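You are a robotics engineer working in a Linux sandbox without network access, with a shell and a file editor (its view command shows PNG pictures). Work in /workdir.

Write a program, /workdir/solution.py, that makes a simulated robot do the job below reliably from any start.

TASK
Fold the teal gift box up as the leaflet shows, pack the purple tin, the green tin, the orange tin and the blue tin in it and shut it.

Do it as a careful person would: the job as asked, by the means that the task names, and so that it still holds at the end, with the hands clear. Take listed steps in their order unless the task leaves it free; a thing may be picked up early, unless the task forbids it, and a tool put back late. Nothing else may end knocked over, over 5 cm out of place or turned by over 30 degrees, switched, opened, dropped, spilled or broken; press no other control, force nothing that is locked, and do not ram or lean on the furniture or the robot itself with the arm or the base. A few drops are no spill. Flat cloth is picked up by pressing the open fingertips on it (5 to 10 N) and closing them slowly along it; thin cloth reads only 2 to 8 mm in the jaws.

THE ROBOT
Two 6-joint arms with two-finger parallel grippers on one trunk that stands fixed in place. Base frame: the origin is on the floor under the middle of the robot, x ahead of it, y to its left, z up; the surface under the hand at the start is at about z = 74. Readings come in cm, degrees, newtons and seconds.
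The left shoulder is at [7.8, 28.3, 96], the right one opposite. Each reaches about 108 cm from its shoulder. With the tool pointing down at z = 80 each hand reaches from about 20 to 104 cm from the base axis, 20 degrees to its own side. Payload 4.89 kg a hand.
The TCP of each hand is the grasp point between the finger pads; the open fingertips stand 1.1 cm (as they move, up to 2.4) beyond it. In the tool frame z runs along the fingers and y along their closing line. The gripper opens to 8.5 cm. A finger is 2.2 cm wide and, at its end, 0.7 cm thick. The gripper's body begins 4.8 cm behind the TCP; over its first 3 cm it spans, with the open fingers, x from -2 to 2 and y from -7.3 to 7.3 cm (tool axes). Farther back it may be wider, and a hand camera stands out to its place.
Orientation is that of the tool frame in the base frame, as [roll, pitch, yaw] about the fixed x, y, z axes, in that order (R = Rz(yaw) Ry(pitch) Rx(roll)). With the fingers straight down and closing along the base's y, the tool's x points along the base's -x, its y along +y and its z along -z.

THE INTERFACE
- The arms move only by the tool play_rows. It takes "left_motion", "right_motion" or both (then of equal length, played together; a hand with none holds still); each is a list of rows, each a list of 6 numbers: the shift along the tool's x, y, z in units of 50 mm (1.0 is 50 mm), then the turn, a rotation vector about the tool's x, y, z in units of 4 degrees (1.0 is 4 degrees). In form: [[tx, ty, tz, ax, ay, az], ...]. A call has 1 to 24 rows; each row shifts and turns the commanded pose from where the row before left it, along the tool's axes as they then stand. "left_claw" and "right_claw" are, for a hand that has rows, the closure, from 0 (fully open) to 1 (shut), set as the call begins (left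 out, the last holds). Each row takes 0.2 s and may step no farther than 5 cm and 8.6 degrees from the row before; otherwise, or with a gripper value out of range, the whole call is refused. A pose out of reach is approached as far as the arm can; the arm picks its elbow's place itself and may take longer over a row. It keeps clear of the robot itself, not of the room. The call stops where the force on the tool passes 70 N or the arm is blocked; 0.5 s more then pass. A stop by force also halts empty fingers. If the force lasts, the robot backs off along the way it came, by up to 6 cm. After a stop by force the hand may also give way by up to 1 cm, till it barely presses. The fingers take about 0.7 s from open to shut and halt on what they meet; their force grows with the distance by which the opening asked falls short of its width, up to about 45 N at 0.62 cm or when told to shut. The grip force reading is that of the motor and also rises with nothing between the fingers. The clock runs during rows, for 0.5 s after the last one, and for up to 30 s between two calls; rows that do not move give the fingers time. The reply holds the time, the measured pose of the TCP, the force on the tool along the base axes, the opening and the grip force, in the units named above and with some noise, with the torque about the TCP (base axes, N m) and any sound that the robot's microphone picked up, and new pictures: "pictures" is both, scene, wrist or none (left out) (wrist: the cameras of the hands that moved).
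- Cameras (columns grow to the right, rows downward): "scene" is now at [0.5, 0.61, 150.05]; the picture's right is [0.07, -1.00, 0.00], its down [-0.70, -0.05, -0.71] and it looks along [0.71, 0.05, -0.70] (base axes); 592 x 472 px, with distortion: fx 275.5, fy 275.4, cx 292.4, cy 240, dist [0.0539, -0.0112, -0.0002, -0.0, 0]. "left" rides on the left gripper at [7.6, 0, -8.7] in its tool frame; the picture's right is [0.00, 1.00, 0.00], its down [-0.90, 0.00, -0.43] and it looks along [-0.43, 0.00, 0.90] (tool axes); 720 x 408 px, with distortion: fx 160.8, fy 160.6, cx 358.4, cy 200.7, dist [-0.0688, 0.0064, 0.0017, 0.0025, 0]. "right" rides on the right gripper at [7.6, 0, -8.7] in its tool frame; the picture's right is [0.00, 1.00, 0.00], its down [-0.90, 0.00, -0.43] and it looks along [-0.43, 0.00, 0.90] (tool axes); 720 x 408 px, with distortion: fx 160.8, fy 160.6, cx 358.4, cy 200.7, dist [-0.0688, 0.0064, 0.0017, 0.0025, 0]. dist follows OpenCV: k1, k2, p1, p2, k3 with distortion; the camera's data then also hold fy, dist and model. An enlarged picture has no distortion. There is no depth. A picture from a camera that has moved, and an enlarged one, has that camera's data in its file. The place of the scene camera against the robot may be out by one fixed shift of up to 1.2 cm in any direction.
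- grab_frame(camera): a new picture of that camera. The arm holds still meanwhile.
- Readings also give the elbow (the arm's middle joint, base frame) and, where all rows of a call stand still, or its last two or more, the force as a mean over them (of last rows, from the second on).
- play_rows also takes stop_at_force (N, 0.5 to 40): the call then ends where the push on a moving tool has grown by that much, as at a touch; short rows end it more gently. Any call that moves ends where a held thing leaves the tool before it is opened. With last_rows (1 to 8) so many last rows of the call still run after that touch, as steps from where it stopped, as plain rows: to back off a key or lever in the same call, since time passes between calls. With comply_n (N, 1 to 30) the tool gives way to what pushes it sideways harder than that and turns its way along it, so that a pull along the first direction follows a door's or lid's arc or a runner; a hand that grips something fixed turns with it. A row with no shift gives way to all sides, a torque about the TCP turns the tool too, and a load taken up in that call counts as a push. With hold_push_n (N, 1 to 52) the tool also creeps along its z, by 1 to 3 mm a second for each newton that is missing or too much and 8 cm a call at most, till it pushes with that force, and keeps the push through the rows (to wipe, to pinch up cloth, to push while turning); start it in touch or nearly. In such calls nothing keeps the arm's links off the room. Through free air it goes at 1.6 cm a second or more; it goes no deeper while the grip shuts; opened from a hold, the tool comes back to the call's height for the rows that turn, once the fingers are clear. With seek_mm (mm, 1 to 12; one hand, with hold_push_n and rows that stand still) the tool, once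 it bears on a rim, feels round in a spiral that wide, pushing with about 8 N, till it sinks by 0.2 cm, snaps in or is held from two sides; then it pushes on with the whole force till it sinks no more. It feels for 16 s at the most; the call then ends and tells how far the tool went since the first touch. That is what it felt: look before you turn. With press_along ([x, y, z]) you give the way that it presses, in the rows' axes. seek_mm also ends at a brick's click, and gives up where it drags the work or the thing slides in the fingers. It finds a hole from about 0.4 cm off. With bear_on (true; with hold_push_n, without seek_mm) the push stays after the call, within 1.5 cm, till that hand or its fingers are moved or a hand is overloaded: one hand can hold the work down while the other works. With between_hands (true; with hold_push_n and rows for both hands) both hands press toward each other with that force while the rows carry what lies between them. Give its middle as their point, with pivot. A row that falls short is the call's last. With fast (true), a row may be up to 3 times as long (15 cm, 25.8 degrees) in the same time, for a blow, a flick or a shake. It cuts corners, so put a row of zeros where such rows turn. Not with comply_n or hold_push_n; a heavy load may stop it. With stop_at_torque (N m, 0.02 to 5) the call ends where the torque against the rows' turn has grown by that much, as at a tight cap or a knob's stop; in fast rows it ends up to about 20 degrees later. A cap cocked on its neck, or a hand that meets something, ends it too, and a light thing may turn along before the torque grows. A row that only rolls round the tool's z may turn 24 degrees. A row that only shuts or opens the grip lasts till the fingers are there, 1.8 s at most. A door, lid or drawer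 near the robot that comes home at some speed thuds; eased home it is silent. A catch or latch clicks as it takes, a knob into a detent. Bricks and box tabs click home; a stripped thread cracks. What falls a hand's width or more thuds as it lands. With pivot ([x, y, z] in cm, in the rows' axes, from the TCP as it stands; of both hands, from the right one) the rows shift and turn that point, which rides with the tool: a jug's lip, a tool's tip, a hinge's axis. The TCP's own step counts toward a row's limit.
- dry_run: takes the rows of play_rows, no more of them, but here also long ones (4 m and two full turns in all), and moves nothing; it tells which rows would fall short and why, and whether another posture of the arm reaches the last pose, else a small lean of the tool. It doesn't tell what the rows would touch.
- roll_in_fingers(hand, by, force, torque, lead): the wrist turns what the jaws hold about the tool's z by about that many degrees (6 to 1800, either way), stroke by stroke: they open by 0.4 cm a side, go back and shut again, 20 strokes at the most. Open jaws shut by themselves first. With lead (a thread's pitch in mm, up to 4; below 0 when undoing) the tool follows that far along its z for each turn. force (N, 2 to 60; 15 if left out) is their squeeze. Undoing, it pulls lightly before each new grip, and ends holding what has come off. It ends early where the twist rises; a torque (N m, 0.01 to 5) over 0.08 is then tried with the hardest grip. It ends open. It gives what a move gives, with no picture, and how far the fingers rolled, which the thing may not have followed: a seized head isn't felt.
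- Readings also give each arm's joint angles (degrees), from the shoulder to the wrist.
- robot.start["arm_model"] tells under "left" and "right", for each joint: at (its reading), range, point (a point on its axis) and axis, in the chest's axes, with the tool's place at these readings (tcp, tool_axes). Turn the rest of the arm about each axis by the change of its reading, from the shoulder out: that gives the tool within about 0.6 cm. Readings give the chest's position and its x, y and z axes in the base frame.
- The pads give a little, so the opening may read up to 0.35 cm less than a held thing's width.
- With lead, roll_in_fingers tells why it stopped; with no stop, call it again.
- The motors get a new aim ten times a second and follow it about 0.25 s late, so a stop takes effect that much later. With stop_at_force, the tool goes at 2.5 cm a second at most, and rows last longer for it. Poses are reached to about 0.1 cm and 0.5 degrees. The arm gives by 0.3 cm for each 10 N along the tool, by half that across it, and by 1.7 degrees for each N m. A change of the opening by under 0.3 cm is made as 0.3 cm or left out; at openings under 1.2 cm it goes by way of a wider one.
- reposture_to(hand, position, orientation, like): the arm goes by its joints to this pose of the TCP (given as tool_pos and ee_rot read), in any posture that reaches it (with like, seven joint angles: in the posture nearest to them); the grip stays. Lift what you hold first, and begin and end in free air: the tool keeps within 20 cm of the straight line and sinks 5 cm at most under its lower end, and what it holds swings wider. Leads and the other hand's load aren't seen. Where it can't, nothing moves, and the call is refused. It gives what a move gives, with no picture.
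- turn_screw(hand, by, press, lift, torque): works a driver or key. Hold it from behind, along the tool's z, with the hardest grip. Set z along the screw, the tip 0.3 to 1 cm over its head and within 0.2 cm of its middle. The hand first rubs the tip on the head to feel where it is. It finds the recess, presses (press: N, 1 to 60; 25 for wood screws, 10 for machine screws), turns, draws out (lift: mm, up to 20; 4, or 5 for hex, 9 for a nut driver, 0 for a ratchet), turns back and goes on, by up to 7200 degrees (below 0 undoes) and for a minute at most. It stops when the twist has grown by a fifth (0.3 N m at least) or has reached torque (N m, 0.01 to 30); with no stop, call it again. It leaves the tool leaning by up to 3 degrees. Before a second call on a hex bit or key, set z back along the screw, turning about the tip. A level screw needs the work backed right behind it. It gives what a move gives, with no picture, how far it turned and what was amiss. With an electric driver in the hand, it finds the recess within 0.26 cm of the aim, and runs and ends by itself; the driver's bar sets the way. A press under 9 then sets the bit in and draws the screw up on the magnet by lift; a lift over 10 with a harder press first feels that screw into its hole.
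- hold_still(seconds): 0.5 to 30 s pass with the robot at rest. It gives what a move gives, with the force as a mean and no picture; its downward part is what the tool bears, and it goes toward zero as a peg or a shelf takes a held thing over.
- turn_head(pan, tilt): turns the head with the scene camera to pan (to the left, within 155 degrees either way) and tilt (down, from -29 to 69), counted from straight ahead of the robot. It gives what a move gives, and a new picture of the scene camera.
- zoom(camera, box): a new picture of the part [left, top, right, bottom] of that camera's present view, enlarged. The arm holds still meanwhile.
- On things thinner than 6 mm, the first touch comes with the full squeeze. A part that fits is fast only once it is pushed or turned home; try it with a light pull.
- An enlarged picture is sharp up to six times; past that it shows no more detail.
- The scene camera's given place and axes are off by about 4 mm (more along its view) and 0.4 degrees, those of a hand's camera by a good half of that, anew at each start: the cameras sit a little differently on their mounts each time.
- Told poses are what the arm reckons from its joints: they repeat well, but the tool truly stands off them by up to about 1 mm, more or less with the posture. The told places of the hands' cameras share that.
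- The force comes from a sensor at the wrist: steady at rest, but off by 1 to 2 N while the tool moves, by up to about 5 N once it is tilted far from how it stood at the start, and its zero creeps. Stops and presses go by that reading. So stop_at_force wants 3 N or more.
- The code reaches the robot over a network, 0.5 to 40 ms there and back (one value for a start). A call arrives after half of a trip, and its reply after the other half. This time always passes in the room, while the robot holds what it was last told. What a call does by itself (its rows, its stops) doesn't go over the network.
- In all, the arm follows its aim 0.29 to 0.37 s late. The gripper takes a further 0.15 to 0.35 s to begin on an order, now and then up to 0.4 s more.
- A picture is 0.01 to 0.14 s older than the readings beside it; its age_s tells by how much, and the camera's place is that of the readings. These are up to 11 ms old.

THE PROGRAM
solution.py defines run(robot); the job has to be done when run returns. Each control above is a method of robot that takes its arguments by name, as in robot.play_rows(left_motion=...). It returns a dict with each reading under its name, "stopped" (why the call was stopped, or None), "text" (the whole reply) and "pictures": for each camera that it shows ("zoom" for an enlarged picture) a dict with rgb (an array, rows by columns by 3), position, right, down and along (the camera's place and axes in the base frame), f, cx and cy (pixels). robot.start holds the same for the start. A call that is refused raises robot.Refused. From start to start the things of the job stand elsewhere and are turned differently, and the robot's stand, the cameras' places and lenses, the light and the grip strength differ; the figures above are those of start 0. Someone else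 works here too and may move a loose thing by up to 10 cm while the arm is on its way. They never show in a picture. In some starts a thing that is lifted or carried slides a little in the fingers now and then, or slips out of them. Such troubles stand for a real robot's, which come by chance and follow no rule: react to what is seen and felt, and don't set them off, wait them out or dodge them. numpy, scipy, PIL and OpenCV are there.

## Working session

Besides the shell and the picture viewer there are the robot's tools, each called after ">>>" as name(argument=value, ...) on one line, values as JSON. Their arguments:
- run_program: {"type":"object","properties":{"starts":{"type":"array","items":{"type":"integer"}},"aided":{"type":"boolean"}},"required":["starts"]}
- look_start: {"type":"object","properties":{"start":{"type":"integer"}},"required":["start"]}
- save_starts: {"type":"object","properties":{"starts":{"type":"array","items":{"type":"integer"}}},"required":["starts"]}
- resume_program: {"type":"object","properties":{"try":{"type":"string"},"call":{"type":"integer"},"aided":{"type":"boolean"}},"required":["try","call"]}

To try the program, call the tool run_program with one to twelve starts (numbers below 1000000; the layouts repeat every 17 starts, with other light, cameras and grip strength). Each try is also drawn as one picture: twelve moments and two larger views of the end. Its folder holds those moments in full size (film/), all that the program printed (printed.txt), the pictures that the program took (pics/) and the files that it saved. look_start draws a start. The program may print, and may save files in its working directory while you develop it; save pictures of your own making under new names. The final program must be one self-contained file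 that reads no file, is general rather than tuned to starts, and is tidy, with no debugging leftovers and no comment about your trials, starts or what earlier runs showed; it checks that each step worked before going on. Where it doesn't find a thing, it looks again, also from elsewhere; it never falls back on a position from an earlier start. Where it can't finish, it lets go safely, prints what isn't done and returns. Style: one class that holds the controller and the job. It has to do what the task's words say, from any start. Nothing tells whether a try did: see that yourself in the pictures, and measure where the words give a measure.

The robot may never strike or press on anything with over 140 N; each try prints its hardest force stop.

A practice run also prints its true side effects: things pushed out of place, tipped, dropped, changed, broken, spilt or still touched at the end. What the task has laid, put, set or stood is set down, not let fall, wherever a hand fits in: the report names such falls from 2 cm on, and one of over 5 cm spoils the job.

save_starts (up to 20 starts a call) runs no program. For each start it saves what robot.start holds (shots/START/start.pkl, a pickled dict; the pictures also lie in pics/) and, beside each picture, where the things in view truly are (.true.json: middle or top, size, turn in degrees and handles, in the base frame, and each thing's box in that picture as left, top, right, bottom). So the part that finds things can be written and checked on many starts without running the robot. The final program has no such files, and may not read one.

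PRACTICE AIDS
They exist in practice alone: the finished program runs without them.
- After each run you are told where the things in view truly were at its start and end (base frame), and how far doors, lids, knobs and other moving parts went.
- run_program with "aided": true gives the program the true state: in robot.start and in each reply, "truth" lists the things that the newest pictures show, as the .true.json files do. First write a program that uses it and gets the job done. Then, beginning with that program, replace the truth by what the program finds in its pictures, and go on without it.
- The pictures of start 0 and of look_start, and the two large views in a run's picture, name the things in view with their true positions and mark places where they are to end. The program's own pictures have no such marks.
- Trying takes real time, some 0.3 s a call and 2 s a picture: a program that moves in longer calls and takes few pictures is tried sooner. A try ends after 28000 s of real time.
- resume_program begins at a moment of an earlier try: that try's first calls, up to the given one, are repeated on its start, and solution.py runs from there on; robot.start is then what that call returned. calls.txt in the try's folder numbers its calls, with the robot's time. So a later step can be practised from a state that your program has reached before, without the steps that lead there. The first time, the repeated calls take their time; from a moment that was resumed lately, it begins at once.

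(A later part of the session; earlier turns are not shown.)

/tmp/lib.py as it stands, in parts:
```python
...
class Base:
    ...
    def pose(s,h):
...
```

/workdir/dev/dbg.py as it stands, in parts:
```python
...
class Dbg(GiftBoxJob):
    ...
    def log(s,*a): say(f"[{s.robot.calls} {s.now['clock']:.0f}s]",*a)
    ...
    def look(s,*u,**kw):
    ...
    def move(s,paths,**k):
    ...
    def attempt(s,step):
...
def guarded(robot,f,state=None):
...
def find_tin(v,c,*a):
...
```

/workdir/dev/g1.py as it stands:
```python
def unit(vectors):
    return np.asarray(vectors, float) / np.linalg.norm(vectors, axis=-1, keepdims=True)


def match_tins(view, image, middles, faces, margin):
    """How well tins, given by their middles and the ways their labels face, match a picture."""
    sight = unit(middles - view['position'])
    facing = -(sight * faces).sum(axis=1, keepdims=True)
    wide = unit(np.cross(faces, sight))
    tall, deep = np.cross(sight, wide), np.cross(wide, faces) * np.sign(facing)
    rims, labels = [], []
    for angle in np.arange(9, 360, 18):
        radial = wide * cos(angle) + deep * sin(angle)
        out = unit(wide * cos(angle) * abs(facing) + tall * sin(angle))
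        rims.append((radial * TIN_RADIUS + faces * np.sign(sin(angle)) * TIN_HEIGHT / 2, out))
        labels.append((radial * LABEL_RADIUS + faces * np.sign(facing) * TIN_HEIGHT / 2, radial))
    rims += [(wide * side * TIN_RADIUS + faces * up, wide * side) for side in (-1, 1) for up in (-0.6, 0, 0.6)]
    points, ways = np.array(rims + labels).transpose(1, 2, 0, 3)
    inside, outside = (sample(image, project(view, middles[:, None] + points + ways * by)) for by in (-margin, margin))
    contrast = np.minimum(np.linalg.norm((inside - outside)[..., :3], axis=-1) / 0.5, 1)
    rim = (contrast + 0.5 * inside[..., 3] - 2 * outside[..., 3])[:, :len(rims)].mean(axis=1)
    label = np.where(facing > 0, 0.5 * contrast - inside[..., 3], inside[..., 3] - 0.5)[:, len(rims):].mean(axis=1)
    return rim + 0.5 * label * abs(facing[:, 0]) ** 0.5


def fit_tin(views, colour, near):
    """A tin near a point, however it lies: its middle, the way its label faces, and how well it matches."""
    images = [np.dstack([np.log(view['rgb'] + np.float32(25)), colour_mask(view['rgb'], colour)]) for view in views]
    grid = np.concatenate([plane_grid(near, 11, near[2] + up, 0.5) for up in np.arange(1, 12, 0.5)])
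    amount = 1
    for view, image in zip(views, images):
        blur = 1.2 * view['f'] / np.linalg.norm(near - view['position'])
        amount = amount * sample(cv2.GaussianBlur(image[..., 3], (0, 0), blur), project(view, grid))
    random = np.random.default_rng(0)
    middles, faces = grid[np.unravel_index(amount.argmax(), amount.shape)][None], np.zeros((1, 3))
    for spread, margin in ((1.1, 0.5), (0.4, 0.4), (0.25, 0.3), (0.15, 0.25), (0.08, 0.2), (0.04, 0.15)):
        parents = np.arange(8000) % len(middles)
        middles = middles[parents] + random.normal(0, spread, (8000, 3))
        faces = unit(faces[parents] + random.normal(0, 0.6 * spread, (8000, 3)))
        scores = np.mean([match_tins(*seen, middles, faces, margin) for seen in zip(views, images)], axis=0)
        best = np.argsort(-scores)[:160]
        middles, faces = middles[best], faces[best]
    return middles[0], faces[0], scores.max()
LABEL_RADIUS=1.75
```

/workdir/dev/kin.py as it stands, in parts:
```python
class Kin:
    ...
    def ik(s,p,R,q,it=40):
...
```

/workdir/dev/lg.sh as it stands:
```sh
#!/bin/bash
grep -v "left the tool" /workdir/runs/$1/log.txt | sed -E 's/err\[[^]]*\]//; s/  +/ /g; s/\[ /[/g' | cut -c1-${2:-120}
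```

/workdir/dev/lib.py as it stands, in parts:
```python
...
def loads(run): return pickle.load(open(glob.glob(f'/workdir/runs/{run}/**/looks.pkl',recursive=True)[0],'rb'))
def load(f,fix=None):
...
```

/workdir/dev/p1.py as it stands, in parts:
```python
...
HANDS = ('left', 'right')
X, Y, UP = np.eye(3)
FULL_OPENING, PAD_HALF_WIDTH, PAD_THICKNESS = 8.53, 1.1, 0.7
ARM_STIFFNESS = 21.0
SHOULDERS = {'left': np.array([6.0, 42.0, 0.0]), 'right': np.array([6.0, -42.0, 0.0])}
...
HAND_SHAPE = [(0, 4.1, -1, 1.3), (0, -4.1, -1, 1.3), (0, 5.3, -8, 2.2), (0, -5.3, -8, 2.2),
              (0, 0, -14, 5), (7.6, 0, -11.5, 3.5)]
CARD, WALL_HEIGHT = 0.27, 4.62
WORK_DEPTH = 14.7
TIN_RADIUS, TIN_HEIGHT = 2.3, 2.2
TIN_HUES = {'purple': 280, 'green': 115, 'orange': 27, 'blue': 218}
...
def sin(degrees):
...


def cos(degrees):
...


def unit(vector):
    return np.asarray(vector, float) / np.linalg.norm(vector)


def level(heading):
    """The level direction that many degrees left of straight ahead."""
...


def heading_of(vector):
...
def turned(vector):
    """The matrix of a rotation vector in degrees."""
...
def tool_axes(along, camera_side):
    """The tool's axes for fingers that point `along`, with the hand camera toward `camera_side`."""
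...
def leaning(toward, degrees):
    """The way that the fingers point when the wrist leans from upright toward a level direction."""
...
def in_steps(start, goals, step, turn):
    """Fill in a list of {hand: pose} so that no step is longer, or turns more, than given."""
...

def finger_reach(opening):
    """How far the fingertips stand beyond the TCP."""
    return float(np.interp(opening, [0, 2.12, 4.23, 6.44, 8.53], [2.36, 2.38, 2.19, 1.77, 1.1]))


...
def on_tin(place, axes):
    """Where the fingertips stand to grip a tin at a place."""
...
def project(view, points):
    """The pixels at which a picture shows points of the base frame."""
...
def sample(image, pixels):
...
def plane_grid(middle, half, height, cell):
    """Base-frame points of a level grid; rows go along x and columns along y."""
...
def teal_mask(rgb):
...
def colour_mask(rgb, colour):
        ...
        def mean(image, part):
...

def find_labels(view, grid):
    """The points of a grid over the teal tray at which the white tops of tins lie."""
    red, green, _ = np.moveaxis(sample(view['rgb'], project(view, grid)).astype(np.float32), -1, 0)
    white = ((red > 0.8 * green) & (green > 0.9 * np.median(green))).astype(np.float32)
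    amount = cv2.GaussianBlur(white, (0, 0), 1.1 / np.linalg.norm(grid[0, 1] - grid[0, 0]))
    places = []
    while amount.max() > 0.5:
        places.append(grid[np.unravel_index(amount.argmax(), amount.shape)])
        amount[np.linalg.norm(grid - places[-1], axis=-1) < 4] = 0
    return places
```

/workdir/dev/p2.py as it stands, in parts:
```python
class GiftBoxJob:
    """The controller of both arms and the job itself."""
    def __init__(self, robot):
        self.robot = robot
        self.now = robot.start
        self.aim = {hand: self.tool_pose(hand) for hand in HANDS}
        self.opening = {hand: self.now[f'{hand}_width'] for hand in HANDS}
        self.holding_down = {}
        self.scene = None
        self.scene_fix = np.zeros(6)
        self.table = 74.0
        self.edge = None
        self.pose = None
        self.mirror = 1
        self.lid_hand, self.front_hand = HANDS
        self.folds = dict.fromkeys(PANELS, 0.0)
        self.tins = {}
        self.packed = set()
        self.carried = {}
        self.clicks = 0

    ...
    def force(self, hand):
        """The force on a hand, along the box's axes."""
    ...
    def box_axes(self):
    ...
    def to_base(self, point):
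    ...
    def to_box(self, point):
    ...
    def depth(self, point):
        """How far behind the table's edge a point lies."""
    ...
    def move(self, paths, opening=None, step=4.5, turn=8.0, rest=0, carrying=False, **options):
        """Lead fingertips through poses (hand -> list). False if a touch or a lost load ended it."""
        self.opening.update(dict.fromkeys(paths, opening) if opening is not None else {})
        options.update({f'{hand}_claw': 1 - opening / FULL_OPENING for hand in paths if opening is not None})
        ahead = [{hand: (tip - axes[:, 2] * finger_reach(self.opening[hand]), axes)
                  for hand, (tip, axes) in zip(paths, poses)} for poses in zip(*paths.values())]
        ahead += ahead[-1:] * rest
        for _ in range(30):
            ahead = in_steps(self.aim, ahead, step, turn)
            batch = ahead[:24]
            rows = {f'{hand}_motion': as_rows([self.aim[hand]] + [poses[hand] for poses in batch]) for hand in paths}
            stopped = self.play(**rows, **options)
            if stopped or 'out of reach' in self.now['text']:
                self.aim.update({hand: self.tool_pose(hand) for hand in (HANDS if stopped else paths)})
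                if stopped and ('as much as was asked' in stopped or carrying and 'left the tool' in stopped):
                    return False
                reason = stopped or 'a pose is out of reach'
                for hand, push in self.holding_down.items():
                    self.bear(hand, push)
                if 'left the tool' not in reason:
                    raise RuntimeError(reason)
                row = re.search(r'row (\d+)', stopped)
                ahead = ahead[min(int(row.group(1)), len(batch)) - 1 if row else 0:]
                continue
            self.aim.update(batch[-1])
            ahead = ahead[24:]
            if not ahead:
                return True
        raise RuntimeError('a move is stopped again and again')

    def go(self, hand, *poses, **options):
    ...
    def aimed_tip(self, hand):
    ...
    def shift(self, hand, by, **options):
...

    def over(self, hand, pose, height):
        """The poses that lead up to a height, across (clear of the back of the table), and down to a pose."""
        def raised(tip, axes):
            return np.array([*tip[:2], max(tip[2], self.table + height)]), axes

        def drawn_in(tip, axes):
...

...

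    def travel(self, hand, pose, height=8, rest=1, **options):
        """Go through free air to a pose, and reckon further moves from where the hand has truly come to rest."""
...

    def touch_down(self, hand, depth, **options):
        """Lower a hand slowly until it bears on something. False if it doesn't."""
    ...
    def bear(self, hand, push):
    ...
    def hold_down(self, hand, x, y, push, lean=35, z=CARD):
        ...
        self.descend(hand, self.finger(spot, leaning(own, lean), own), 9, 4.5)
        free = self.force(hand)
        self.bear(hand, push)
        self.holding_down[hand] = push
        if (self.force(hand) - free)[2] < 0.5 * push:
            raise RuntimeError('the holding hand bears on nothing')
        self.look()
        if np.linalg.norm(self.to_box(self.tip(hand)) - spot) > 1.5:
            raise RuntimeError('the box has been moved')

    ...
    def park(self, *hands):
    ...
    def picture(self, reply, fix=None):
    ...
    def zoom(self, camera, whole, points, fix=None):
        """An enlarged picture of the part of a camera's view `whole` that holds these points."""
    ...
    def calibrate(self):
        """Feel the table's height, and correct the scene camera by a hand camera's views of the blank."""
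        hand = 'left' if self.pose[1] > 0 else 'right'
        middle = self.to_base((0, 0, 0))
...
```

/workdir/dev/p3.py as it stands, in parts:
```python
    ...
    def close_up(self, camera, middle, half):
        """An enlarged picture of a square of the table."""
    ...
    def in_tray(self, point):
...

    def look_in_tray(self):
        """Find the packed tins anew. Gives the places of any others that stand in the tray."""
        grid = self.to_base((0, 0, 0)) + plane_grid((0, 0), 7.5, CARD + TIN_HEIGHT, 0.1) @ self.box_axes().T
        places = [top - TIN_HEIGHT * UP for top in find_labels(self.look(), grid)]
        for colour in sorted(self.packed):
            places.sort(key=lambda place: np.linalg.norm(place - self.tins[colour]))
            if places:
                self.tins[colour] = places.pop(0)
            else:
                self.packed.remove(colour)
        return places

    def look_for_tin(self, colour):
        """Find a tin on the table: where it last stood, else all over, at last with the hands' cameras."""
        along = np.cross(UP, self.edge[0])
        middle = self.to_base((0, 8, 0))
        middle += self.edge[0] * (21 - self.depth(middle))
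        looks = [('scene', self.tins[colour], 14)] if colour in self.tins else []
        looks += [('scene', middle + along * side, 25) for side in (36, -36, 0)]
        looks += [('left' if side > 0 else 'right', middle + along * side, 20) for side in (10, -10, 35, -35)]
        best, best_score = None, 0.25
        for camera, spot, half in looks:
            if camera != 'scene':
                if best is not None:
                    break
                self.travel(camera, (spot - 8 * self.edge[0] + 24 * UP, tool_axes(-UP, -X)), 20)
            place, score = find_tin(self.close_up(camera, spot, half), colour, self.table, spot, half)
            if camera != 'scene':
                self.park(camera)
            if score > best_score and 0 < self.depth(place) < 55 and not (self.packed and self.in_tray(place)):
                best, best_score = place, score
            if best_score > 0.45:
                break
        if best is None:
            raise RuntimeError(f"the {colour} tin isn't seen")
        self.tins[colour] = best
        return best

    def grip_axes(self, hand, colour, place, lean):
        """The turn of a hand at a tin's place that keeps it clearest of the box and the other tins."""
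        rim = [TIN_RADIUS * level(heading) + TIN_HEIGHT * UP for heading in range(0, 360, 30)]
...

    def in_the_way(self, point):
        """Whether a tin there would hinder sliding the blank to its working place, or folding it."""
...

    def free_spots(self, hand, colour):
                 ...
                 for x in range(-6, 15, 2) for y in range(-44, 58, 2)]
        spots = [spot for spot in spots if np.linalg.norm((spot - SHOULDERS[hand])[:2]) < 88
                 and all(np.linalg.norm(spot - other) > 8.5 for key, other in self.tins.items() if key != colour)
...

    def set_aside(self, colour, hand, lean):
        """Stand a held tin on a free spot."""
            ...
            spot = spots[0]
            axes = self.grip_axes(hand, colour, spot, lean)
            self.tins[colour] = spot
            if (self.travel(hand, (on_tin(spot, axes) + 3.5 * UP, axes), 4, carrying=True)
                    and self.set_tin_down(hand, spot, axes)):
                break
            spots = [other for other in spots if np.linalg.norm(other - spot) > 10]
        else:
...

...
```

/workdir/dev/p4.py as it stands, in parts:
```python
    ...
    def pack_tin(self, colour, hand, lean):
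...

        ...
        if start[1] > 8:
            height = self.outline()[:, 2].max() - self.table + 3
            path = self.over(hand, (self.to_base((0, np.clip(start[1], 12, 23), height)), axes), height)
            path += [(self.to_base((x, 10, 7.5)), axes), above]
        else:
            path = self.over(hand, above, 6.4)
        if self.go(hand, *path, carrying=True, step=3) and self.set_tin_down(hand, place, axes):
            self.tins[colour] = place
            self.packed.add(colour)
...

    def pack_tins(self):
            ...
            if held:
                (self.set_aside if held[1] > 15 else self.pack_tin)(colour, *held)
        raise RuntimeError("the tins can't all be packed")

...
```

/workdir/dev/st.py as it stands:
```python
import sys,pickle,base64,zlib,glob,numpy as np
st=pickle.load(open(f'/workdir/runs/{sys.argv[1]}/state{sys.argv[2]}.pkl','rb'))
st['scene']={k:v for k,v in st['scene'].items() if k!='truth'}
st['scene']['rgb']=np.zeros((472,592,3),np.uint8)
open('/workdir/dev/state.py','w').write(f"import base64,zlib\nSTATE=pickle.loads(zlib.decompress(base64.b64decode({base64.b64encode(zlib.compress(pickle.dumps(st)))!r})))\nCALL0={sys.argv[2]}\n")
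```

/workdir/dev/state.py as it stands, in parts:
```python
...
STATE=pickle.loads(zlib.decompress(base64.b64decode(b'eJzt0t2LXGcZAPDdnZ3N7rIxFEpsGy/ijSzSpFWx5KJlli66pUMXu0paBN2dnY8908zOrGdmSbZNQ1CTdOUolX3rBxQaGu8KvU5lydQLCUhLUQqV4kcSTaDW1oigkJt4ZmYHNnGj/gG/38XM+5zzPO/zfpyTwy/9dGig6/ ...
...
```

View /workdir/pics/a.png

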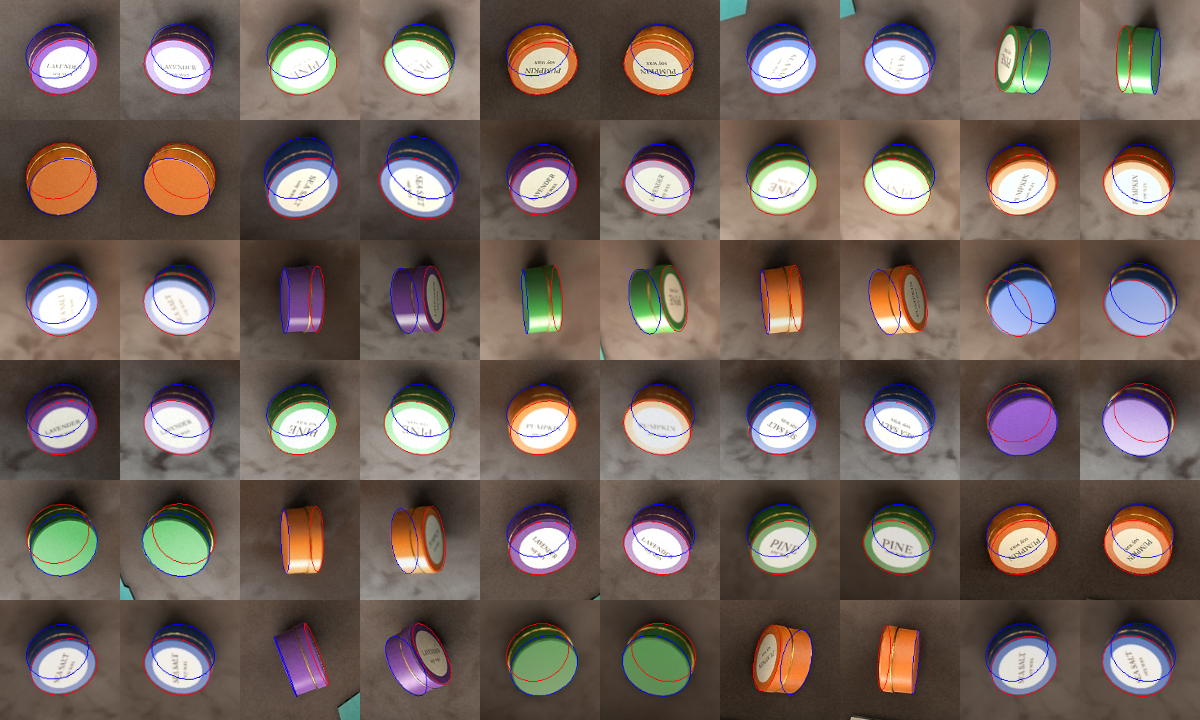

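```bash
cd /workdir/dev; cat kin.py | head -60
```

```text
class Kin:
    def __init__(s,model,chest):
        k=[0,1,3,4,5,6]
        s.at=np.array(model['at'])[k]; s.lim=np.array(model['range'])[k]
        s.pt=np.array(model['point'])[k]+chest; s.ax=np.array(model['axis'])[k]; s.ax/=np.linalg.norm(s.ax,axis=1)[:,None]
        s.tcp=np.array(model['tcp'])+chest; s.R0=Rot.from_matrix(np.array(model['tool_axes']).T).as_matrix()
    def fk(s,q):
        R=np.eye(3);t=np.zeros(3);P=[];A=[]
        for i in range(6):
            p=R@s.pt[i]+t;a=R@s.ax[i];P.append(p);A.append(a)
            M=cv2.Rodrigues(a*np.radians(q[i]-s.at[i]))[0]
            R=M@R;t=M@(t-p)+p
        return R@s.tcp+t,R@s.R0,np.array(P),np.array(A)
    def ik(s,p,R,q,it=40):
        q=np.array(q,float)
        for _ in range(it):
            p1,R1,P,A=s.fk(q)
            e=np.r_[p-p1,20*cv2.Rodrigues(R@R1.T)[0].ravel()]
            n=np.linalg.norm(e)
            if n<0.02: break
            if n>15: e*=15/n
            J=np.vstack([np.cross(A,p1-P).T,20*A.T])
            q=q+np.degrees(J.T@np.linalg.solve(J@J.T+2*np.eye(6),e))
            q[2]=np.clip(q[2],*s.lim[2])
        return q,n
```

```bash
cd /workdir/dev; cat > t11.py <<'E'
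exec(open('lib.py').read()); Rot=Rotation; exec(open('kin.py').read())
S=pickle.load(open('/workdir/shots/0/start.pkl','rb'))
for hand in HANDS:
  K=Kin(S['arm_model'][hand],np.array(S['chest position']) if 'chest position' in S else np.array([0,0,96.]))
  q0=np.array(S[f'{hand}_joint angles'])[[0,1,3,4,5,6]] if len(S[f'{hand}_joint angles'])==7 else np.array(S[f'{hand}_joint angles'])
  for lean in (-35,-15,0,15,35):
    out=[]
    for turn in (-90,-45,0,45,90):
      rr=[]
      for z in (75,90):
        q=q0; side=level(180+turn); A=tool_axes(leaning(side,lean),side)
        for r in np.arange(55,125,1.):
            tip=SHOULDERS[hand]+[r,0,z]; q,n=K.ik(tip-2.2*A[:,2],A,q,60)
            if n>.1: break
        w=(np.array([r-1,0,0])-27*A[:,2])[:2]; rr.append((int(r-1),int(np.linalg.norm(w))))
      out.append(rr)
    print(hand,lean,out)
E
python3 t11.py
```

```text
left -35 [[(91, 92), (89, 90)], [(80, 91), (77, 88)], [(75, 90), (73, 88)], [(79, 90), (77, 88)], [(91, 92), (89, 90)]]
left -15 [[(92, 92), (90, 90)], [(87, 92), (84, 89)], [(85, 91), (82, 88)], [(87, 92), (84, 89)], [(92, 92), (89, 89)]]
left 0 [[(92, 92), (90, 90)], [(92, 92), (90, 90)], [(92, 92), (90, 90)], [(92, 92), (90, 90)], [(92, 92), (90, 90)]]
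left 15 [[(92, 92), (89, 89)], [(97, 92), (95, 90)], [(99, 92), (97, 90)], [(97, 92), (95, 90)], [(92, 92), (90, 90)]]
left 35 [[(91, 92), (89, 90)], [(102, 91), (101, 90)], [(105, 89), (105, 89)], [(101, 90), (100, 89)], [(91, 92), (89, 90)]]
right -35 [[(91, 92), (89, 90)], [(79, 90), (77, 88)], [(75, 90), (72, 87)], [(80, 91), (77, 88)], [(91, 92), (89, 90)]]
right -15 [[(92, 92), (89, 89)], [(87, 92), (84, 89)], [(85, 91), (82, 88)], [(87, 92), (84, 89)], [(92, 92), (90, 90)]]
right 0 [[(92, 92), (90, 90)], [(92, 92), (90, 90)], [(92, 92), (90, 90)], [(92, 92), (90, 90)], [(92, 92), (90, 90)]]
right 15 [[(92, 92), (90, 90)], [(97, 92), (95, 90)], [(99, 92), (97, 90)], [(97, 92), (95, 90)], [(92, 92), (89, 89)]]
right 35 [[(91, 92), (89, 90)], [(101, 90), (100, 89)], [(105, 89), (105, 89)], [(102, 91), (101, 90)], [(91, 92), (89, 90)]]
```

```bash
cd /workdir/dev; mkdir -p old/v2; cp p?.py dbg.py old/v2/; python3 - <<'E'
import re
def sub(f,a,b,n=1):
    s=open(f).read(); assert s.count(a)>=1,(f,a); open(f,'w').write(s.replace(a,b,n))
def between(f,a,b,new):
    s=open(f).read(); i=s.index(a); j=s.index(b,i) if b else len(s); open(f,'w').write(s[:i]+new+s[j:])
sub('p1.py','''def unit(vector):
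    return np.asarray(vector, float) / np.linalg.norm(vector)''','''def unit(vectors):
    return np.asarray(vectors, float) / np.linalg.norm(vectors, axis=-1, keepdims=True)''')
sub('p1.py',"TIN_RADIUS, TIN_HEIGHT = 2.3, 2.2","TIN_RADIUS, TIN_HEIGHT, LABEL_RADIUS = 2.3, 2.2, 1.75\nPACKING_LEAN, MOST_LEAN = 15, 40")
sub('p1.py',"ARM_STIFFNESS = 21.0","ARM_STIFFNESS, WRIST_REACH, HAND_LENGTH = 21.0, 88.0, 27.0")
sub('p1.py','''def finger_reach(''','''def stretch(hand, point):
    """The level distance from a hand's shoulder to a point."""
    return np.linalg.norm((point - SHOULDERS[hand])[:2])


def finger_reach(''')
between('p1.py','def find_labels',None,'''def match_tins(view, image, middles, faces, margin):
    """How well tins, given by their middles and the ways that their labels face, match a picture."""
    sight = unit(middles - view['position'])
    facing = -(sight * faces).sum(axis=1, keepdims=True)
    wide = unit(np.cross(faces, sight))
    tall, deep = np.cross(sight, wide), np.cross(wide, faces) * np.sign(facing)
    end = faces * TIN_HEIGHT / 2
    rims = [(wide * side * TIN_RADIUS + end * up, wide * side) for side in (-1, 1) for up in (-0.55, 0, 0.55)]
    labels = []
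    for angle in np.arange(9, 360, 18):
        radial = wide * cos(angle) + deep * sin(angle)
        out = unit(wide * cos(angle) * abs(facing) + tall * sin(angle))
        rims.append((radial * TIN_RADIUS + end * np.sign(sin(angle)), out))
        labels.append((radial * LABEL_RADIUS + end * np.sign(facing), radial))
    points, ways = np.array(rims + labels).transpose(1, 2, 0, 3)
    inside, outside = (sample(image, project(view, middles[:, None] + points + ways * by)) for by in (-margin, margin))
    contrast = np.minimum(np.linalg.norm((inside - outside)[..., :3], axis=-1) / 0.5, 1)
    rim = (contrast + 0.5 * inside[..., 3] - 2 * outside[..., 3])[:, :len(rims)].mean(axis=1)
    label = np.where(facing > 0, 0.5 * contrast - inside[..., 3], inside[..., 3] - 0.5)[:, len(rims):].mean(axis=1)
    return rim + 0.5 * label * abs(facing[:, 0]) ** 0.5


def fit_tin(views, colour, near):
    """A tin near a point of the table, however it lies: its middle, its label's way, and how well it matches."""
    images = [np.dstack([np.log(view['rgb'] + np.float32(25)), colour_mask(view['rgb'], colour)]) for view in views]
    grid = np.concatenate([plane_grid(near, 11, near[2] + up, 0.5) for up in np.arange(1, 12, 0.5)])
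    amount = 1
    for view, image in zip(views, images):
        blur = 1.2 * view['f'] / np.linalg.norm(near - view['position'])
        amount = amount * sample(cv2.GaussianBlur(image[..., 3], (0, 0), blur), project(view, grid))
    random, count = np.random.default_rng(0), 8000
    middles, faces = grid[np.unravel_index(amount.argmax(), amount.shape)][None], np.zeros((1, 3))
    for spread, margin in ((1.1, 0.5), (0.4, 0.4), (0.25, 0.3), (0.15, 0.25), (0.08, 0.2), (0.04, 0.15)):
        parents = np.arange(count) % len(middles)
        middles = middles[parents] + random.normal(0, spread, (count, 3))
        faces = unit(faces[parents] + random.normal(0, 0.6 * spread, (count, 3)))
        lowest = middles[:, 2] - TIN_HEIGHT / 2 * abs(faces[:, 2]) - TIN_RADIUS * np.linalg.norm(faces[:, :2], axis=1)
        scores = np.mean([match_tins(*seen, middles, faces, margin) for seen in zip(views, images)], axis=0)
        scores -= 0.5 * np.maximum(near[2] - 0.5 - lowest, 0)
        best = np.argsort(-scores)[:count // 50]
        middles, faces = middles[best], faces[best]
    return middles[0], faces[0], scores.max()


def find_tops(view, grid):
    """The points of a grid over the teal tray at which the tops of tins lie."""
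    rgb = sample(view['rgb'], project(view, grid))
    light = rgb.max(axis=2)
    tops = (~teal_mask(rgb) & (light > 0.9 * np.median(light))).astype(np.float32)
    amount = cv2.GaussianBlur(tops, (0, 0), 1.1 / np.linalg.norm(grid[0, 1] - grid[0, 0]))
    places = []
    while amount.max() > 0.5:
        places.append(grid[np.unravel_index(amount.argmax(), amount.shape)])
        amount[np.linalg.norm(grid - places[-1], axis=-1) < 4] = 0
    return places
''')
between('p3.py','    def look_in_tray','    def in_the_way','''    def look_in_tray(self):
        """Find the packed tins anew, and see that they are clear of the walls. Gives the places of any others."""
        grid = self.to_base((0, 0, 0)) + plane_grid((0, 0), 7.5, CARD + TIN_HEIGHT, 0.1) @ self.box_axes().T
        places = [top - TIN_HEIGHT * UP for top in find_tops(self.look(), grid)]
        for colour in sorted(self.packed):
            places.sort(key=lambda place: np.linalg.norm(place - self.tins[colour]))
            if places and np.linalg.norm(places[0] - self.tins[colour]) < 2.5:
                x, y, _ = self.to_box(places[0])
                if abs(x) < 4.7 and y > -4.6:
                    self.tins[colour] = places.pop(0)
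                    continue
            self.packed.remove(colour)
        return places

    def look_for_tin(self, colour):
        """Find a tin roughly: where it last stood, else all over the table, at last with the hands' cameras."""
        along = np.cross(UP, self.edge[0])
        middle = self.to_base((0, 8, 0))
        middle += self.edge[0] * (21 - self.depth(middle))
        looks = [('scene', self.tins[colour], 14)] if colour in self.tins else []
        looks += [('scene', middle + along * side, 25) for side in (36, -36, 0)]
        looks += [('left' if side > 0 else 'right', middle + along * side, 20) for side in (10, -10, 35, -35)]
        best, best_score = None, 0.15
        for camera, spot, half in looks:
            if camera != 'scene':
                if best is not None:
                    break
                self.travel(camera, (spot - 8 * self.edge[0] + 24 * UP, tool_axes(-UP, -X)), 20)
            place, score = find_tin(self.close_up(camera, spot, half), colour, self.table, spot, half)
            if camera != 'scene':
                self.park(camera)
            if score > best_score and 0 < self.depth(place) < 55 and stretch(hand_for(place), place) < 112:
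                if score > 0.45 or all(np.linalg.norm(place - other) > 6 for other in self.not_at[colour]):
                    best, best_score = place, score
            if best_score > 0.45:
                break
        if best is None:
            raise RuntimeError(f"the {colour} tin isn't seen")
        self.tins[colour] = best
        return best

    def examine_tin(self, hand, colour):
        """Look closely at a tin from two sides. Gives the way that its label faces, or None if it isn't there."""
        near = np.array([*self.tins[colour][:2], self.table])
        side = level(heading_of(SHOULDERS[hand] - near))
        axes = tool_axes(leaning(side, PACKING_LEAN), side)
        hover = near + side * max(5, stretch(hand, near) - WRIST_REACH) + 16 * UP
        views = []
        for by in (-7, 7):
            self.travel(hand, (self.drawn_in(hover + by * axes[:, 1]), axes), 16, opening=7)
            views.append(self.close_up(hand, near, 11))
        middle, face, score = fit_tin(views, colour, near)
        if score < 0.9:
            self.not_at[colour].append(near)
            return None
        above = middle[2] - self.table - CARD * self.in_tray(middle) - TIN_HEIGHT / 2
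        if above < 0.6:
            sight = np.mean([view['position'] for view in views], axis=0) - middle
            middle, face = middle - sight * above / sight[2], UP * np.sign(face[2])
        self.tins[colour] = middle - UP * TIN_HEIGHT / 2
        return face

    def choose_grip(self, hand, colour, place, grips):
        """Of some grips (camera's side, lean, merit) at a place: the best that is in reach and clear of things."""
        rim = [TIN_RADIUS * level(heading) + TIN_HEIGHT * UP for heading in range(0, 360, 30)]
        things = np.concatenate([self.outline()] + [other + rim for key, other in self.tins.items() if key != colour])

        def rating(grip):
            side, lean, merit = grip
            axes = tool_axes(leaning(side, lean), side)
            gaps = [2.5]
            for *part, radius in HAND_SHAPE:
                middle = place + axes @ part
                high = things[things[:, 2] > middle[2] - radius]
                gaps.extend(np.linalg.norm((high - middle)[:, :2], axis=1) - radius)
            too_far = max(stretch(hand, place - HAND_LENGTH * axes[:, 2]) - WRIST_REACH, 0)
            return merit + min(gaps) + 2 * min(*gaps, 0) - 3 * too_far

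        side, lean, _ = max(grips, key=rating)
        return side, lean, tool_axes(leaning(side, lean), side)

    def holds_tin(self, hand):
        return self.opening[hand] < 4.2 and abs(self.now[f'{hand}_width'] - 2 * TIN_RADIUS) < 0.35

    def grip_tin(self, hand, place, axes):
        """Grip a tin across its middle and raise it a little. False if it isn't caught."""
        opening = 6 if self.in_tray(place) else 7
        grip = on_tin(place, axes)
        wide = grip - axes[:, 2] * (finger_reach(4.1) - finger_reach(opening))
        self.travel(hand, (wide + 5 * UP, axes), 16, opening=opening)
        if not self.go(hand, (wide, axes), stop_at_force=12) and self.tip(hand)[2] > wide[2] + 0.8:
            return False
        self.go(hand, (grip, axes), opening=4.1, rest=4)
        self.carried[hand] = place
        if self.holds_tin(hand) and self.shift(hand, 1.5 * UP, carrying=True) and self.holds_tin(hand):
            return True
        self.shift(hand, 0, opening=opening, rest=3)
        return False

    def pick_tin(self, colour):
        """Pick a tin up. Gives the hand and the lean that stands the tin most upright, or None if it fails."""
        hand = hand_for(self.tins[colour])
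        face = self.examine_tin(hand, colour)
        if face is not None:
            place = self.tins[colour]
            sides, tilt = sides_toward(hand, place), np.degrees(np.arccos(face[2]))
            if 0 < tilt < 180:
                side = level(heading_of(face))
                if side @ (SHOULDERS[hand] - place) < 0:
                    side, tilt = -side, -tilt
                sides = [(side, 0)]
            wanted = np.clip(PACKING_LEAN + tilt, -MOST_LEAN, MOST_LEAN)
            _, lean, axes = self.choose_grip(hand, colour, place, [
                (side, lean, merit - abs(lean - wanted) / 8)
                for side, merit in sides for lean in (-MOST_LEAN, -15, 0, PACKING_LEAN, MOST_LEAN)])
            if self.grip_tin(hand, place, axes):
                return hand, np.clip(lean - tilt, -MOST_LEAN, MOST_LEAN)
        self.park(hand)
        return None

    def set_tin_down(self, hand, place, axes, leeway=3.0):
        """Lower a held tin until it stands, and let go. False if it is lost, or stands higher than it may."""
        grip = on_tin(place, axes)
        if not (self.go(hand, (grip + (leeway + 1) * UP, axes), carrying=True, rest=1) and self.holds_tin(hand)):
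            return False
        if not (self.touch_down(hand, leeway + 2, carrying=True) and self.holds_tin(hand)):
            return False
        if self.tip(hand)[2] > grip[2] + leeway:
            return False
        self.shift(hand, 0, opening=5.6, rest=4)
        self.shift(hand, 6 * UP, step=2)
        return True

''')
sub('p3.py',"np.linalg.norm((spot - SHOULDERS[hand])[:2]) < 88","stretch(hand, spot) < WRIST_REACH - 3")
sub('p3.py','''            axes = self.grip_axes(hand, colour, spot, lean)
            self.tins[colour] = spot
            if (self.travel(hand, (on_tin(spot, axes) + 3.5 * UP, axes), 4, carrying=True)
                    and self.set_tin_down(hand, spot, axes)):
                break
''','''            grips = [(side, lean, merit) for side, merit in sides_toward(hand, spot)]
            axes = self.choose_grip(hand, colour, spot, grips)[2]
            height = self.clear_height(self.tip(hand), spot)
            if (self.travel(hand, (on_tin(spot, axes) + 4 * UP, axes), height, carrying=True)
                    and self.set_tin_down(hand, spot, axes)):
                self.tins[colour] = spot
                break
''')
sub('p3.py','''    def set_aside(''','''    def clear_height(self, *ends):
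        """How high the fingertips must go for a held tin to pass over the box between two points."""
        outline = self.outline()
        gaps = np.linalg.norm((outline[:, None] - np.linspace(*ends, 30))[..., :2], axis=-1).min(axis=1)
        return max([4.5, *(outline[gaps < 9, 2] - self.table + 3)])

    def set_aside(''')
sub('p1.py','''def finger_reach(''','''def hand_for(point):
    return 'left' if point[1] > 0 else 'right'


def sides_toward(hand, point):
    """The sides on which the camera of a hand at a point can stand, and the merit of each."""
    return [(level(heading_of(SHOULDERS[hand] - point) + turn), -abs(turn) / 100) for turn in range(-90, 91, 15)]


def finger_reach(''')
sub('p2.py',"        self.packed = set()\n","        self.not_at = {colour: [] for colour in TIN_HUES}\n        self.packed = set()\n")
between('p2.py','    def over(self','    def travel','''    def drawn_in(self, point):
        """A point, brought forward if it lies near whatever stands at the back of the table."""
        return point - max(0, self.depth(point) - 30) * self.edge[0] if self.edge else point

    def over(self, hand, pose, height):
        """The poses that lead up to a height, across, and down to a pose."""
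        ends = [(np.array([*tip[:2], max(tip[2], self.table + height)]), axes)
                for tip, axes in (self.aimed_tip(hand), pose)]
        return [ends[0], *[(self.drawn_in(tip), axes) for tip, axes in ends], ends[1], pose]

''')
sub('p2.py','''        free = self.force(hand)
        self.bear(hand, push)
        self.holding_down[hand] = push
        if (self.force(hand) - free)[2] < 0.5 * push:
            raise RuntimeError('the holding hand bears on nothing')
        self.look()
''','''        self.bear(hand, push)
        self.holding_down[hand] = push
        self.look()
''')
sub('p2.py',"hand = 'left' if self.pose[1] > 0 else 'right'","hand = hand_for(self.pose)")
sub('p4.py',"self.set_tin_down(hand, place, axes):\n            self.tins","self.set_tin_down(hand, place, axes, 1.7):\n            self.tins")
sub('p4.py',"(self.set_aside if held[1] > 15 else self.pack_tin)","(self.pack_tin if held[1] == PACKING_LEAN else self.set_aside)")
sub('p4.py','''                    height = self.outline()[:, 2].max() - self.table + 3
                    self.travel(hand, (on_tin(place, axes) + 3.5 * UP, axes), height)
''','''                    self.travel(hand, (on_tin(place, axes) + 4 * UP, axes), self.clear_height(self.tip(hand), place))
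''')
E
sed -i 's/; exec(open(.g1.py.).read())//' t10.py; python3 t10.py | awk '{print $1,$2,$3,$5,$0}' | grep -o "^[^ ]* . . ...\|tilt [0-9]* [0-9.]*" | paste - - | column -c 200
cat > t8.py <<'E'
exec(open('lib.py').read())
for run in ('062_start15','062_start9','066_start16','066_start14','066_start6','066_start11','066_start0','066_start4'):
    seen=[]
    for L in loads(run):
        if L['folds']['back wall']<15 or L['folds']['lid']>30: continue
        lid=level(L['pose'][2]); A=np.column_stack([L['mirror']*np.cross(lid,UP),lid,UP]); o=np.array([*L['pose'][:2],L['table']])
        g=o+plane_grid((0,0),7.5,CARD+TIN_HEIGHT,.1)@A.T
        P=[tuple(np.round((p-o)@A,1)[:2].tolist()) for p in find_tops(L['view'],g)]; seen.append(len(P))
    print(run,''.join(map(str,seen))[:20],P)
E
python3 t8.py
```

```text
062_start15 00123333333333333333 [(-3.3, -2.8), (3.2, -2.9), (3.3, 3.5)]
062_start9 00123444 [(-3.2, 3.3), (3.2, 3.5), (3.0, -2.8), (-3.2, -2.7)]
066_start16 0012333444 [(-3.2, 3.5), (3.2, 3.2), (-3.2, -2.9), (2.9, -2.9)]
066_start14 00123444 [(-3.3, 3.3), (3.2, 3.4), (-3.1, -2.8), (3.2, -2.7)]
066_start6 000123444 [(-3.2, -2.9), (-3.2, 3.1), (3.1, -2.9), (3.4, 3.4)]
066_start11 00123444 [(-3.1, -2.7), (3.2, -3.0), (-3.3, 3.3), (3.1, 3.3)]
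066_start0 00123444 [(-3.4, -2.8), (2.9, -2.6), (3.2, 3.6), (-3.2, 3.3)]
066_start4 00122222222222222222 [(3.1, -2.9), (3.0, 3.3)]bash: column: command not found
```

```bash
cd /workdir/dev; python3 t10.py | grep -o "^[^ ]* . . z ...\|tilt [0-9]* [0-9.]*" | paste - - - - - - 
python3 st.py 066_start4 275
cat > r.py <<'E'
def run(robot):
    def f(b):
        b.attempt(b.pack_tins) and b.attempt(b.shut_lid)
    guarded(robot,f,STATE)
E
python3 - <<'E'
s=open('/workdir/dev/dbg.py').read()
s+='''
def _ex(s,h,c):
    f=GiftBoxJob.examine_tin(s,h,c); t=s.robot.truth.get(c+' tin')
    s.log('examine',c,None if f is None else (s.to_box(s.tins[c]),f),'err',t and s.tins[c]+1.1*UP-t['centre']); return f
Dbg.examine_tin=_ex
def _cg(s,h,c,p,g):
    r=GiftBoxJob.choose_grip(s,h,c,p,g)
    if s.verbose or r[1]!=15: s.log('grip',p,round(heading_of(r[0])),r[1])
    return r
Dbg.choose_grip=_cg
'''
open('/workdir/dev/dbg.py','w').write(s)
E
./mk.sh p1.py p2.py p3.py p4.py dbg.py state.py r.py
```

```text
start20 p f z 1.1	tilt 3 1.51	start20 g f z 1.1	tilt 3 1.39	start20 o f z 1.1	tilt 4 1.63
start20 b f z 1.1	tilt 3 1.41	start20 g u z 2.3	tilt 86 1.59	start20 o u z 1.1	tilt 177 1.68
start20 b u z 1.1	tilt 3 1.43	start23 p f z 1.1	tilt 3 1.41	start23 g f z 1.1	tilt 2 1.37
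start23 o f z 1.1	tilt 10 1.39	start23 b f z 1.1	tilt 3 1.27	start23 p u z 2.3	tilt 87 1.52
start23 g u z 2.3	tilt 86 1.49	start23 o u z 2.3	tilt 88 1.49	start23 b u z 1.1	tilt 1 1.03
start26 p f z 1.1	tilt 3 1.47	start26 g f z 1.1	tilt 2 1.42	start26 o f z 1.1	tilt 0 1.45
start26 b f z 1.1	tilt 3 1.45	start26 p u z 1.1	tilt 179 1.31	start26 g u z 1.1	tilt 176 1.57
start26 o u z 2.3	tilt 87 1.47	start32 p f z 1.1	tilt 3 1.51	start32 g f z 1.1	tilt 1 1.57
start32 o f z 1.1	tilt 2 1.59	start32 b f z 1.1	tilt 3 1.41	start32 p u z 2.3	tilt 90 1.49
start32 g u z 1.1	tilt 176 1.63	start32 o u z 2.3	tilt 87 1.62	start32 b u z 1.1	tilt 3 1.5
```

>>> resume_program(try="066_start4", call=275, aided=true)

```text
start 4: the program ran to its end; ended at 725 s after 75 calls; force stops 0; side effects: none; picture: runs/068_start4/film.png
truly, at the start (base frame, cm): teal gift box middle [77.3, -8.7, 74.1], turned -1.0 degrees; purple tin middle [77.5, -34.3, 75.1], turned -49.0 degrees; teal gift box inside top [77.3, -8.5, 74.3], turned -1.0 degrees; green tin middle [66.2, 30.1, 75.1], turned 141.0 degrees; orange tin middle [91.8, -32.4, 75.1], turned -51.0 degrees; blue tin middle [75.7, 42.9, 75.1], turned -109.0 degrees; teal gift box lid flap middle [78.0, 22.3, 74.1], turned to 0.0 degrees (shut 90.0, open 0.0); teal gift box left lid wing middle [68.4, 12.9, 74.1], turned to 0.0 degrees (shut 90.0, open 0.0); teal gift box left front ear middle [66.8, -19.5, 74.1], turned to -0.0 degrees (shut 90.0, open 0.0); teal gift box lid middle [77.8, 12.4, 74.1], turned to 0.0 degrees (shut 90.0, open 0.0); teal gift box inner wall middle [77.0, -24.5, 74.1], turned to 0.0 degrees (shut 90.0, open 0.0); teal gift box wall top middle [77.0, -22.0, 74.1], turned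 to 0.0 degrees (shut 90.0, open 0.0); teal gift box front wall middle [77.1, -19.5, 74.1], turned to -0.0 degrees (shut 90.0, open 0.0); teal gift box right lid wing middle [87.1, 12.5, 74.1], turned to 0.0 degrees (shut 90.0, open 0.0); teal gift box left side middle [67.0, -8.5, 74.1], turned to 0.0 degrees (shut 90.0, open 0.0); teal gift box left back ear middle [67.2, 2.3, 74.1], turned to 0.0 degrees (shut 90.0, open 0.0)
truly, at the end (base frame, cm): teal gift box middle [71.4, -6.9, 74.1], turned -1.0 degrees; teal gift box inside top [71.4, -6.7, 74.3], turned -1.0 degrees; orange tin middle [68.2, -9.7, 75.4], turned -55.0 degrees; blue tin middle [68.1, -3.6, 75.4], turned -155.0 degrees
truly, parts that move: teal gift box lid flap turns from 90 (shut) to 0 (open) degrees: 0 at the start, 0 to 96.2 on the way, 82.7 at the end; teal gift box left lid wing turns from 90 (shut) to 0 (open) degrees: 0 at the start, 0 to 168.4 on the way, 99.1 at the end; teal gift box left front ear turns from 90 (shut) to 0 (open) degrees: -0 at the start, -20.5 to 160.2 on the way, 89.5 at the end; teal gift box lid turns from 90 (shut) to 0 (open) degrees: 0 at the start, -0.6 to 95.1 on the way, 95.1 at the end; teal gift box inner wall turns from 90 (shut) to 0 (open) degrees: 0 at the start, 0 to 109.5 on the way, 90.1 at the end; teal gift box wall top turns from 90 (shut) to 0 (open) degrees: 0 at the start, 0 to 93.1 on the way, 90.4 at the end; teal gift box front wall turns from 90 (shut) to 0 (open) degrees: -0 at the start, -0.2 to 92.9 on the way, 89.4 at the end; teal gift box right lid wing turns from 90 (shut) to 0 (open) degrees: 0 at the start, 0 to 169.9 on the way, 100.7 at the end
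nS90 fS89 nFe90 fFe90 FW89 WT90 IW90 nBe89 fBe84 nW99 fW101 fl83 BW87 lid95
```

```bash
cd /workdir/dev; ./lg.sh 068_start4 150
```

```text
[276 581s] look [71.34 -7.01 89.19] s0.89 
[280 581s] tin orange [81.29 -23.44] true [78.1, -23.0, 76.3]
[286 588s] examine orange (array([7.00, -16.15, 0.98]), array([-1.00, 0.02, 0.05])) err [0.01 -0.26 -0.15]
[286 588s] grip [78.11 -23.26 75.05] 179 40
[290 597s] pick orange [78.11 -23.26] ('right', np.float64(-40.0)) 4.55
[290 597s] grip [78.74 -32.89 74.07] 142 -40.0
[297 615s] look [71.32 -7.01 89.19] s0.89 
[304 621s] examine orange (array([7.61, -26.04, 0.00]), array([0.00, 0.00, 1.00])) err [-0.14 -0.26 0.07]
[308 630s] pick orange [78.56 -33.16] ('right', np.float64(15.0)) 4.55
[315 646s] look [71.34 -7.02 89.17] s0.89 
[322 652s] examine blue (array([3.60, 49.98, 0.00]), array([0.00, 0.00, 1.00])) err [-0.04 0.01 0.07]
[326 662s] pick blue [75.66 42.91] ('left', np.float64(15.0)) 4.59
[334 681s] look [71.34 -7.02 89.18] s0.89 
[334 681s] << pack_tins True
[335 681s] look [71.35 -7.02 89.12] s0.88 fl48/49 BW34/34 lid0/-0
[339 691s] look [71.33 -7.00 89.20] s0.89 
[350 725s] look [71.27 -6.92 89.30] s0.84 fl88/83 BW85/87 lid95/95
[350 725s] << shut_lid True
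[350 725s] scores os0.29 os0.28 os0.29 os0.79 bs0.69
[350 725s] end nS90 fS89 nFe90 fFe90 FW89 WT90 IW90 nBe89 fBe84 nW99 fW101 fl83 BW87 lid95
```

```bash
cd /workdir/dev; python3 st.py 066_start4 219
cat > rdrop.py <<'E'
RS=np.random.default_rng(SEED); DROPS={c:0 for c in TIN_HUES}
_go=GiftBoxJob.go
def _dropgo(s,hand,*poses,**k):
    f=sys._getframe(1)
    if f.f_code.co_name=='pack_tin' and DROPS[f.f_locals['colour']]<NDROP:
        c=f.f_locals['colour']; DROPS[c]+=1
        P=in_steps({hand:s.aimed_tip(hand)},[{hand:p} for p in poses],.7,8); P=[p[hand] for p in P]
        near=[i for i,p in enumerate(P) if abs(s.to_box(p[0])[0])<11 and -12<s.to_box(p[0])[1]<31 and i>8]
        i=RS.choice(near or [len(P)-1]); s.move({hand:P[:i+1:4]+[P[i]]},step=3)
        tip,a=P[i]; s.move({hand:[(tip+.6*UP,turned(a[:,1]*RS.uniform(-40,15))@a)]})
        s.shift(hand,0,opening=5.2,rest=6); s.shift(hand,5*UP); s.park(hand); s.robot.grab_frame(camera='scene')
        t=s.robot.truth.get(c+' tin'); s.log('DROP',c,'from',s.to_box(tip),'to',t and s.to_box(np.array(t['centre'])),c+' tin' in s.robot.fresh)
        s.robot.zoom(camera='scene',box=[220,200,380,330]); return False
    return _go(s,hand,*poses,**k)
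Dbg.go=_dropgo
def run(robot):
    def f(b):
        b.attempt(b.pack_tins)
    guarded(robot,f,STATE)
E
echo "SEED=1; NDROP=3" > seed.py; ./mk.sh p1.py p2.py p3.py p4.py dbg.py state.py seed.py rdrop.py
```

```text
(no output)
```

>>> resume_program(try="066_start4", call=219, aided=true)

```text
start 4: the program ran to its end; ended at 1088 s after 371 calls; force stops 0; side effects: purple tin was let fall 4 cm into its place; picture: runs/069_start4/film.png
truly, at the start (base frame, cm): teal gift box middle [77.3, -8.7, 74.1], turned -1.0 degrees; purple tin middle [77.5, -34.3, 75.1], turned -49.0 degrees; teal gift box inside top [77.3, -8.5, 74.3], turned -1.0 degrees; green tin middle [66.2, 30.1, 75.1], turned 141.0 degrees; orange tin middle [91.8, -32.4, 75.1], turned -51.0 degrees; blue tin middle [75.7, 42.9, 75.1], turned -109.0 degrees; teal gift box lid flap middle [78.0, 22.3, 74.1], turned to 0.0 degrees (shut 90.0, open 0.0); teal gift box left lid wing middle [68.4, 12.9, 74.1], turned to 0.0 degrees (shut 90.0, open 0.0); teal gift box left front ear middle [66.8, -19.5, 74.1], turned to -0.0 degrees (shut 90.0, open 0.0); teal gift box lid middle [77.8, 12.4, 74.1], turned to 0.0 degrees (shut 90.0, open 0.0); teal gift box inner wall middle [77.0, -24.5, 74.1], turned to 0.0 degrees (shut 90.0, open 0.0); teal gift box wall top middle [77.0, -22.0, 74.1], turned to 0.0 degrees (shut 90.0, open 0.0); teal gift box front wall middle [77.1, -19.5, 74.1], turned to -0.0 degrees (shut 90.0, open 0.0); teal gift box right lid wing middle [87.1, 12.5, 74.1], turned to 0.0 degrees (shut 90.0, open 0.0); teal gift box left side middle [67.0, -8.5, 74.1], turned to 0.0 degrees (shut 90.0, open 0.0); teal gift box left back ear middle [67.2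, 2.3, 74.1], turned to 0.0 degrees (shut 90.0, open 0.0)
truly, at the end (base frame, cm): teal gift box middle [71.6, -10.9, 74.1], turned 0.0 degrees; purple tin middle [74.8, -14.0, 75.4], turned -136.0 degrees; teal gift box inside top [71.6, -10.7, 74.3], turned 0.0 degrees; green tin middle [68.5, -13.7, 75.4], turned -85.0 degrees; orange tin middle [74.8, -7.5, 75.4], turned 172.0 degrees; blue tin middle [68.2, -7.5, 75.4], turned -172.0 degrees
truly, parts that move: teal gift box lid flap turns from 90 (shut) to 0 (open) degrees: 0 at the start, 0 to 96.2 on the way, 48.1 at the end; teal gift box left lid wing turns from 90 (shut) to 0 (open) degrees: 0 at the start, 0 to 168.4 on the way, 99.1 at the end; teal gift box left front ear turns from 90 (shut) to 0 (open) degrees: -0 at the start, -20.5 to 160.2 on the way, 89.5 at the end; teal gift box lid turns from 90 (shut) to 0 (open) degrees: 0 at the start, -2.6 to 4.9 on the way, -0.5 at the end; teal gift box inner wall turns from 90 (shut) to 0 (open) degrees: 0 at the start, 0 to 109.5 on the way, 88.7 at the end; teal gift box wall top turns from 90 (shut) to 0 (open) degrees: 0 at the start, 0 to 93.1 on the way, 90.4 at the end; teal gift box front wall turns from 90 (shut) to 0 (open) degrees: -0 at the start, -0.2 to 92.9 on the way, 89.3 at the end; teal gift box right lid wing turns from 90 (shut) to 0 (open) degrees: 0 at the start, 0 to 169.9 on the way, 101.1 at the end
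pack_tins: the tins can't all be packed
nS89 fS89 nFe90 fFe90 FW89 WT90 IW89 nBe85 fBe84 nW99 fW101 fl48 BW2
```

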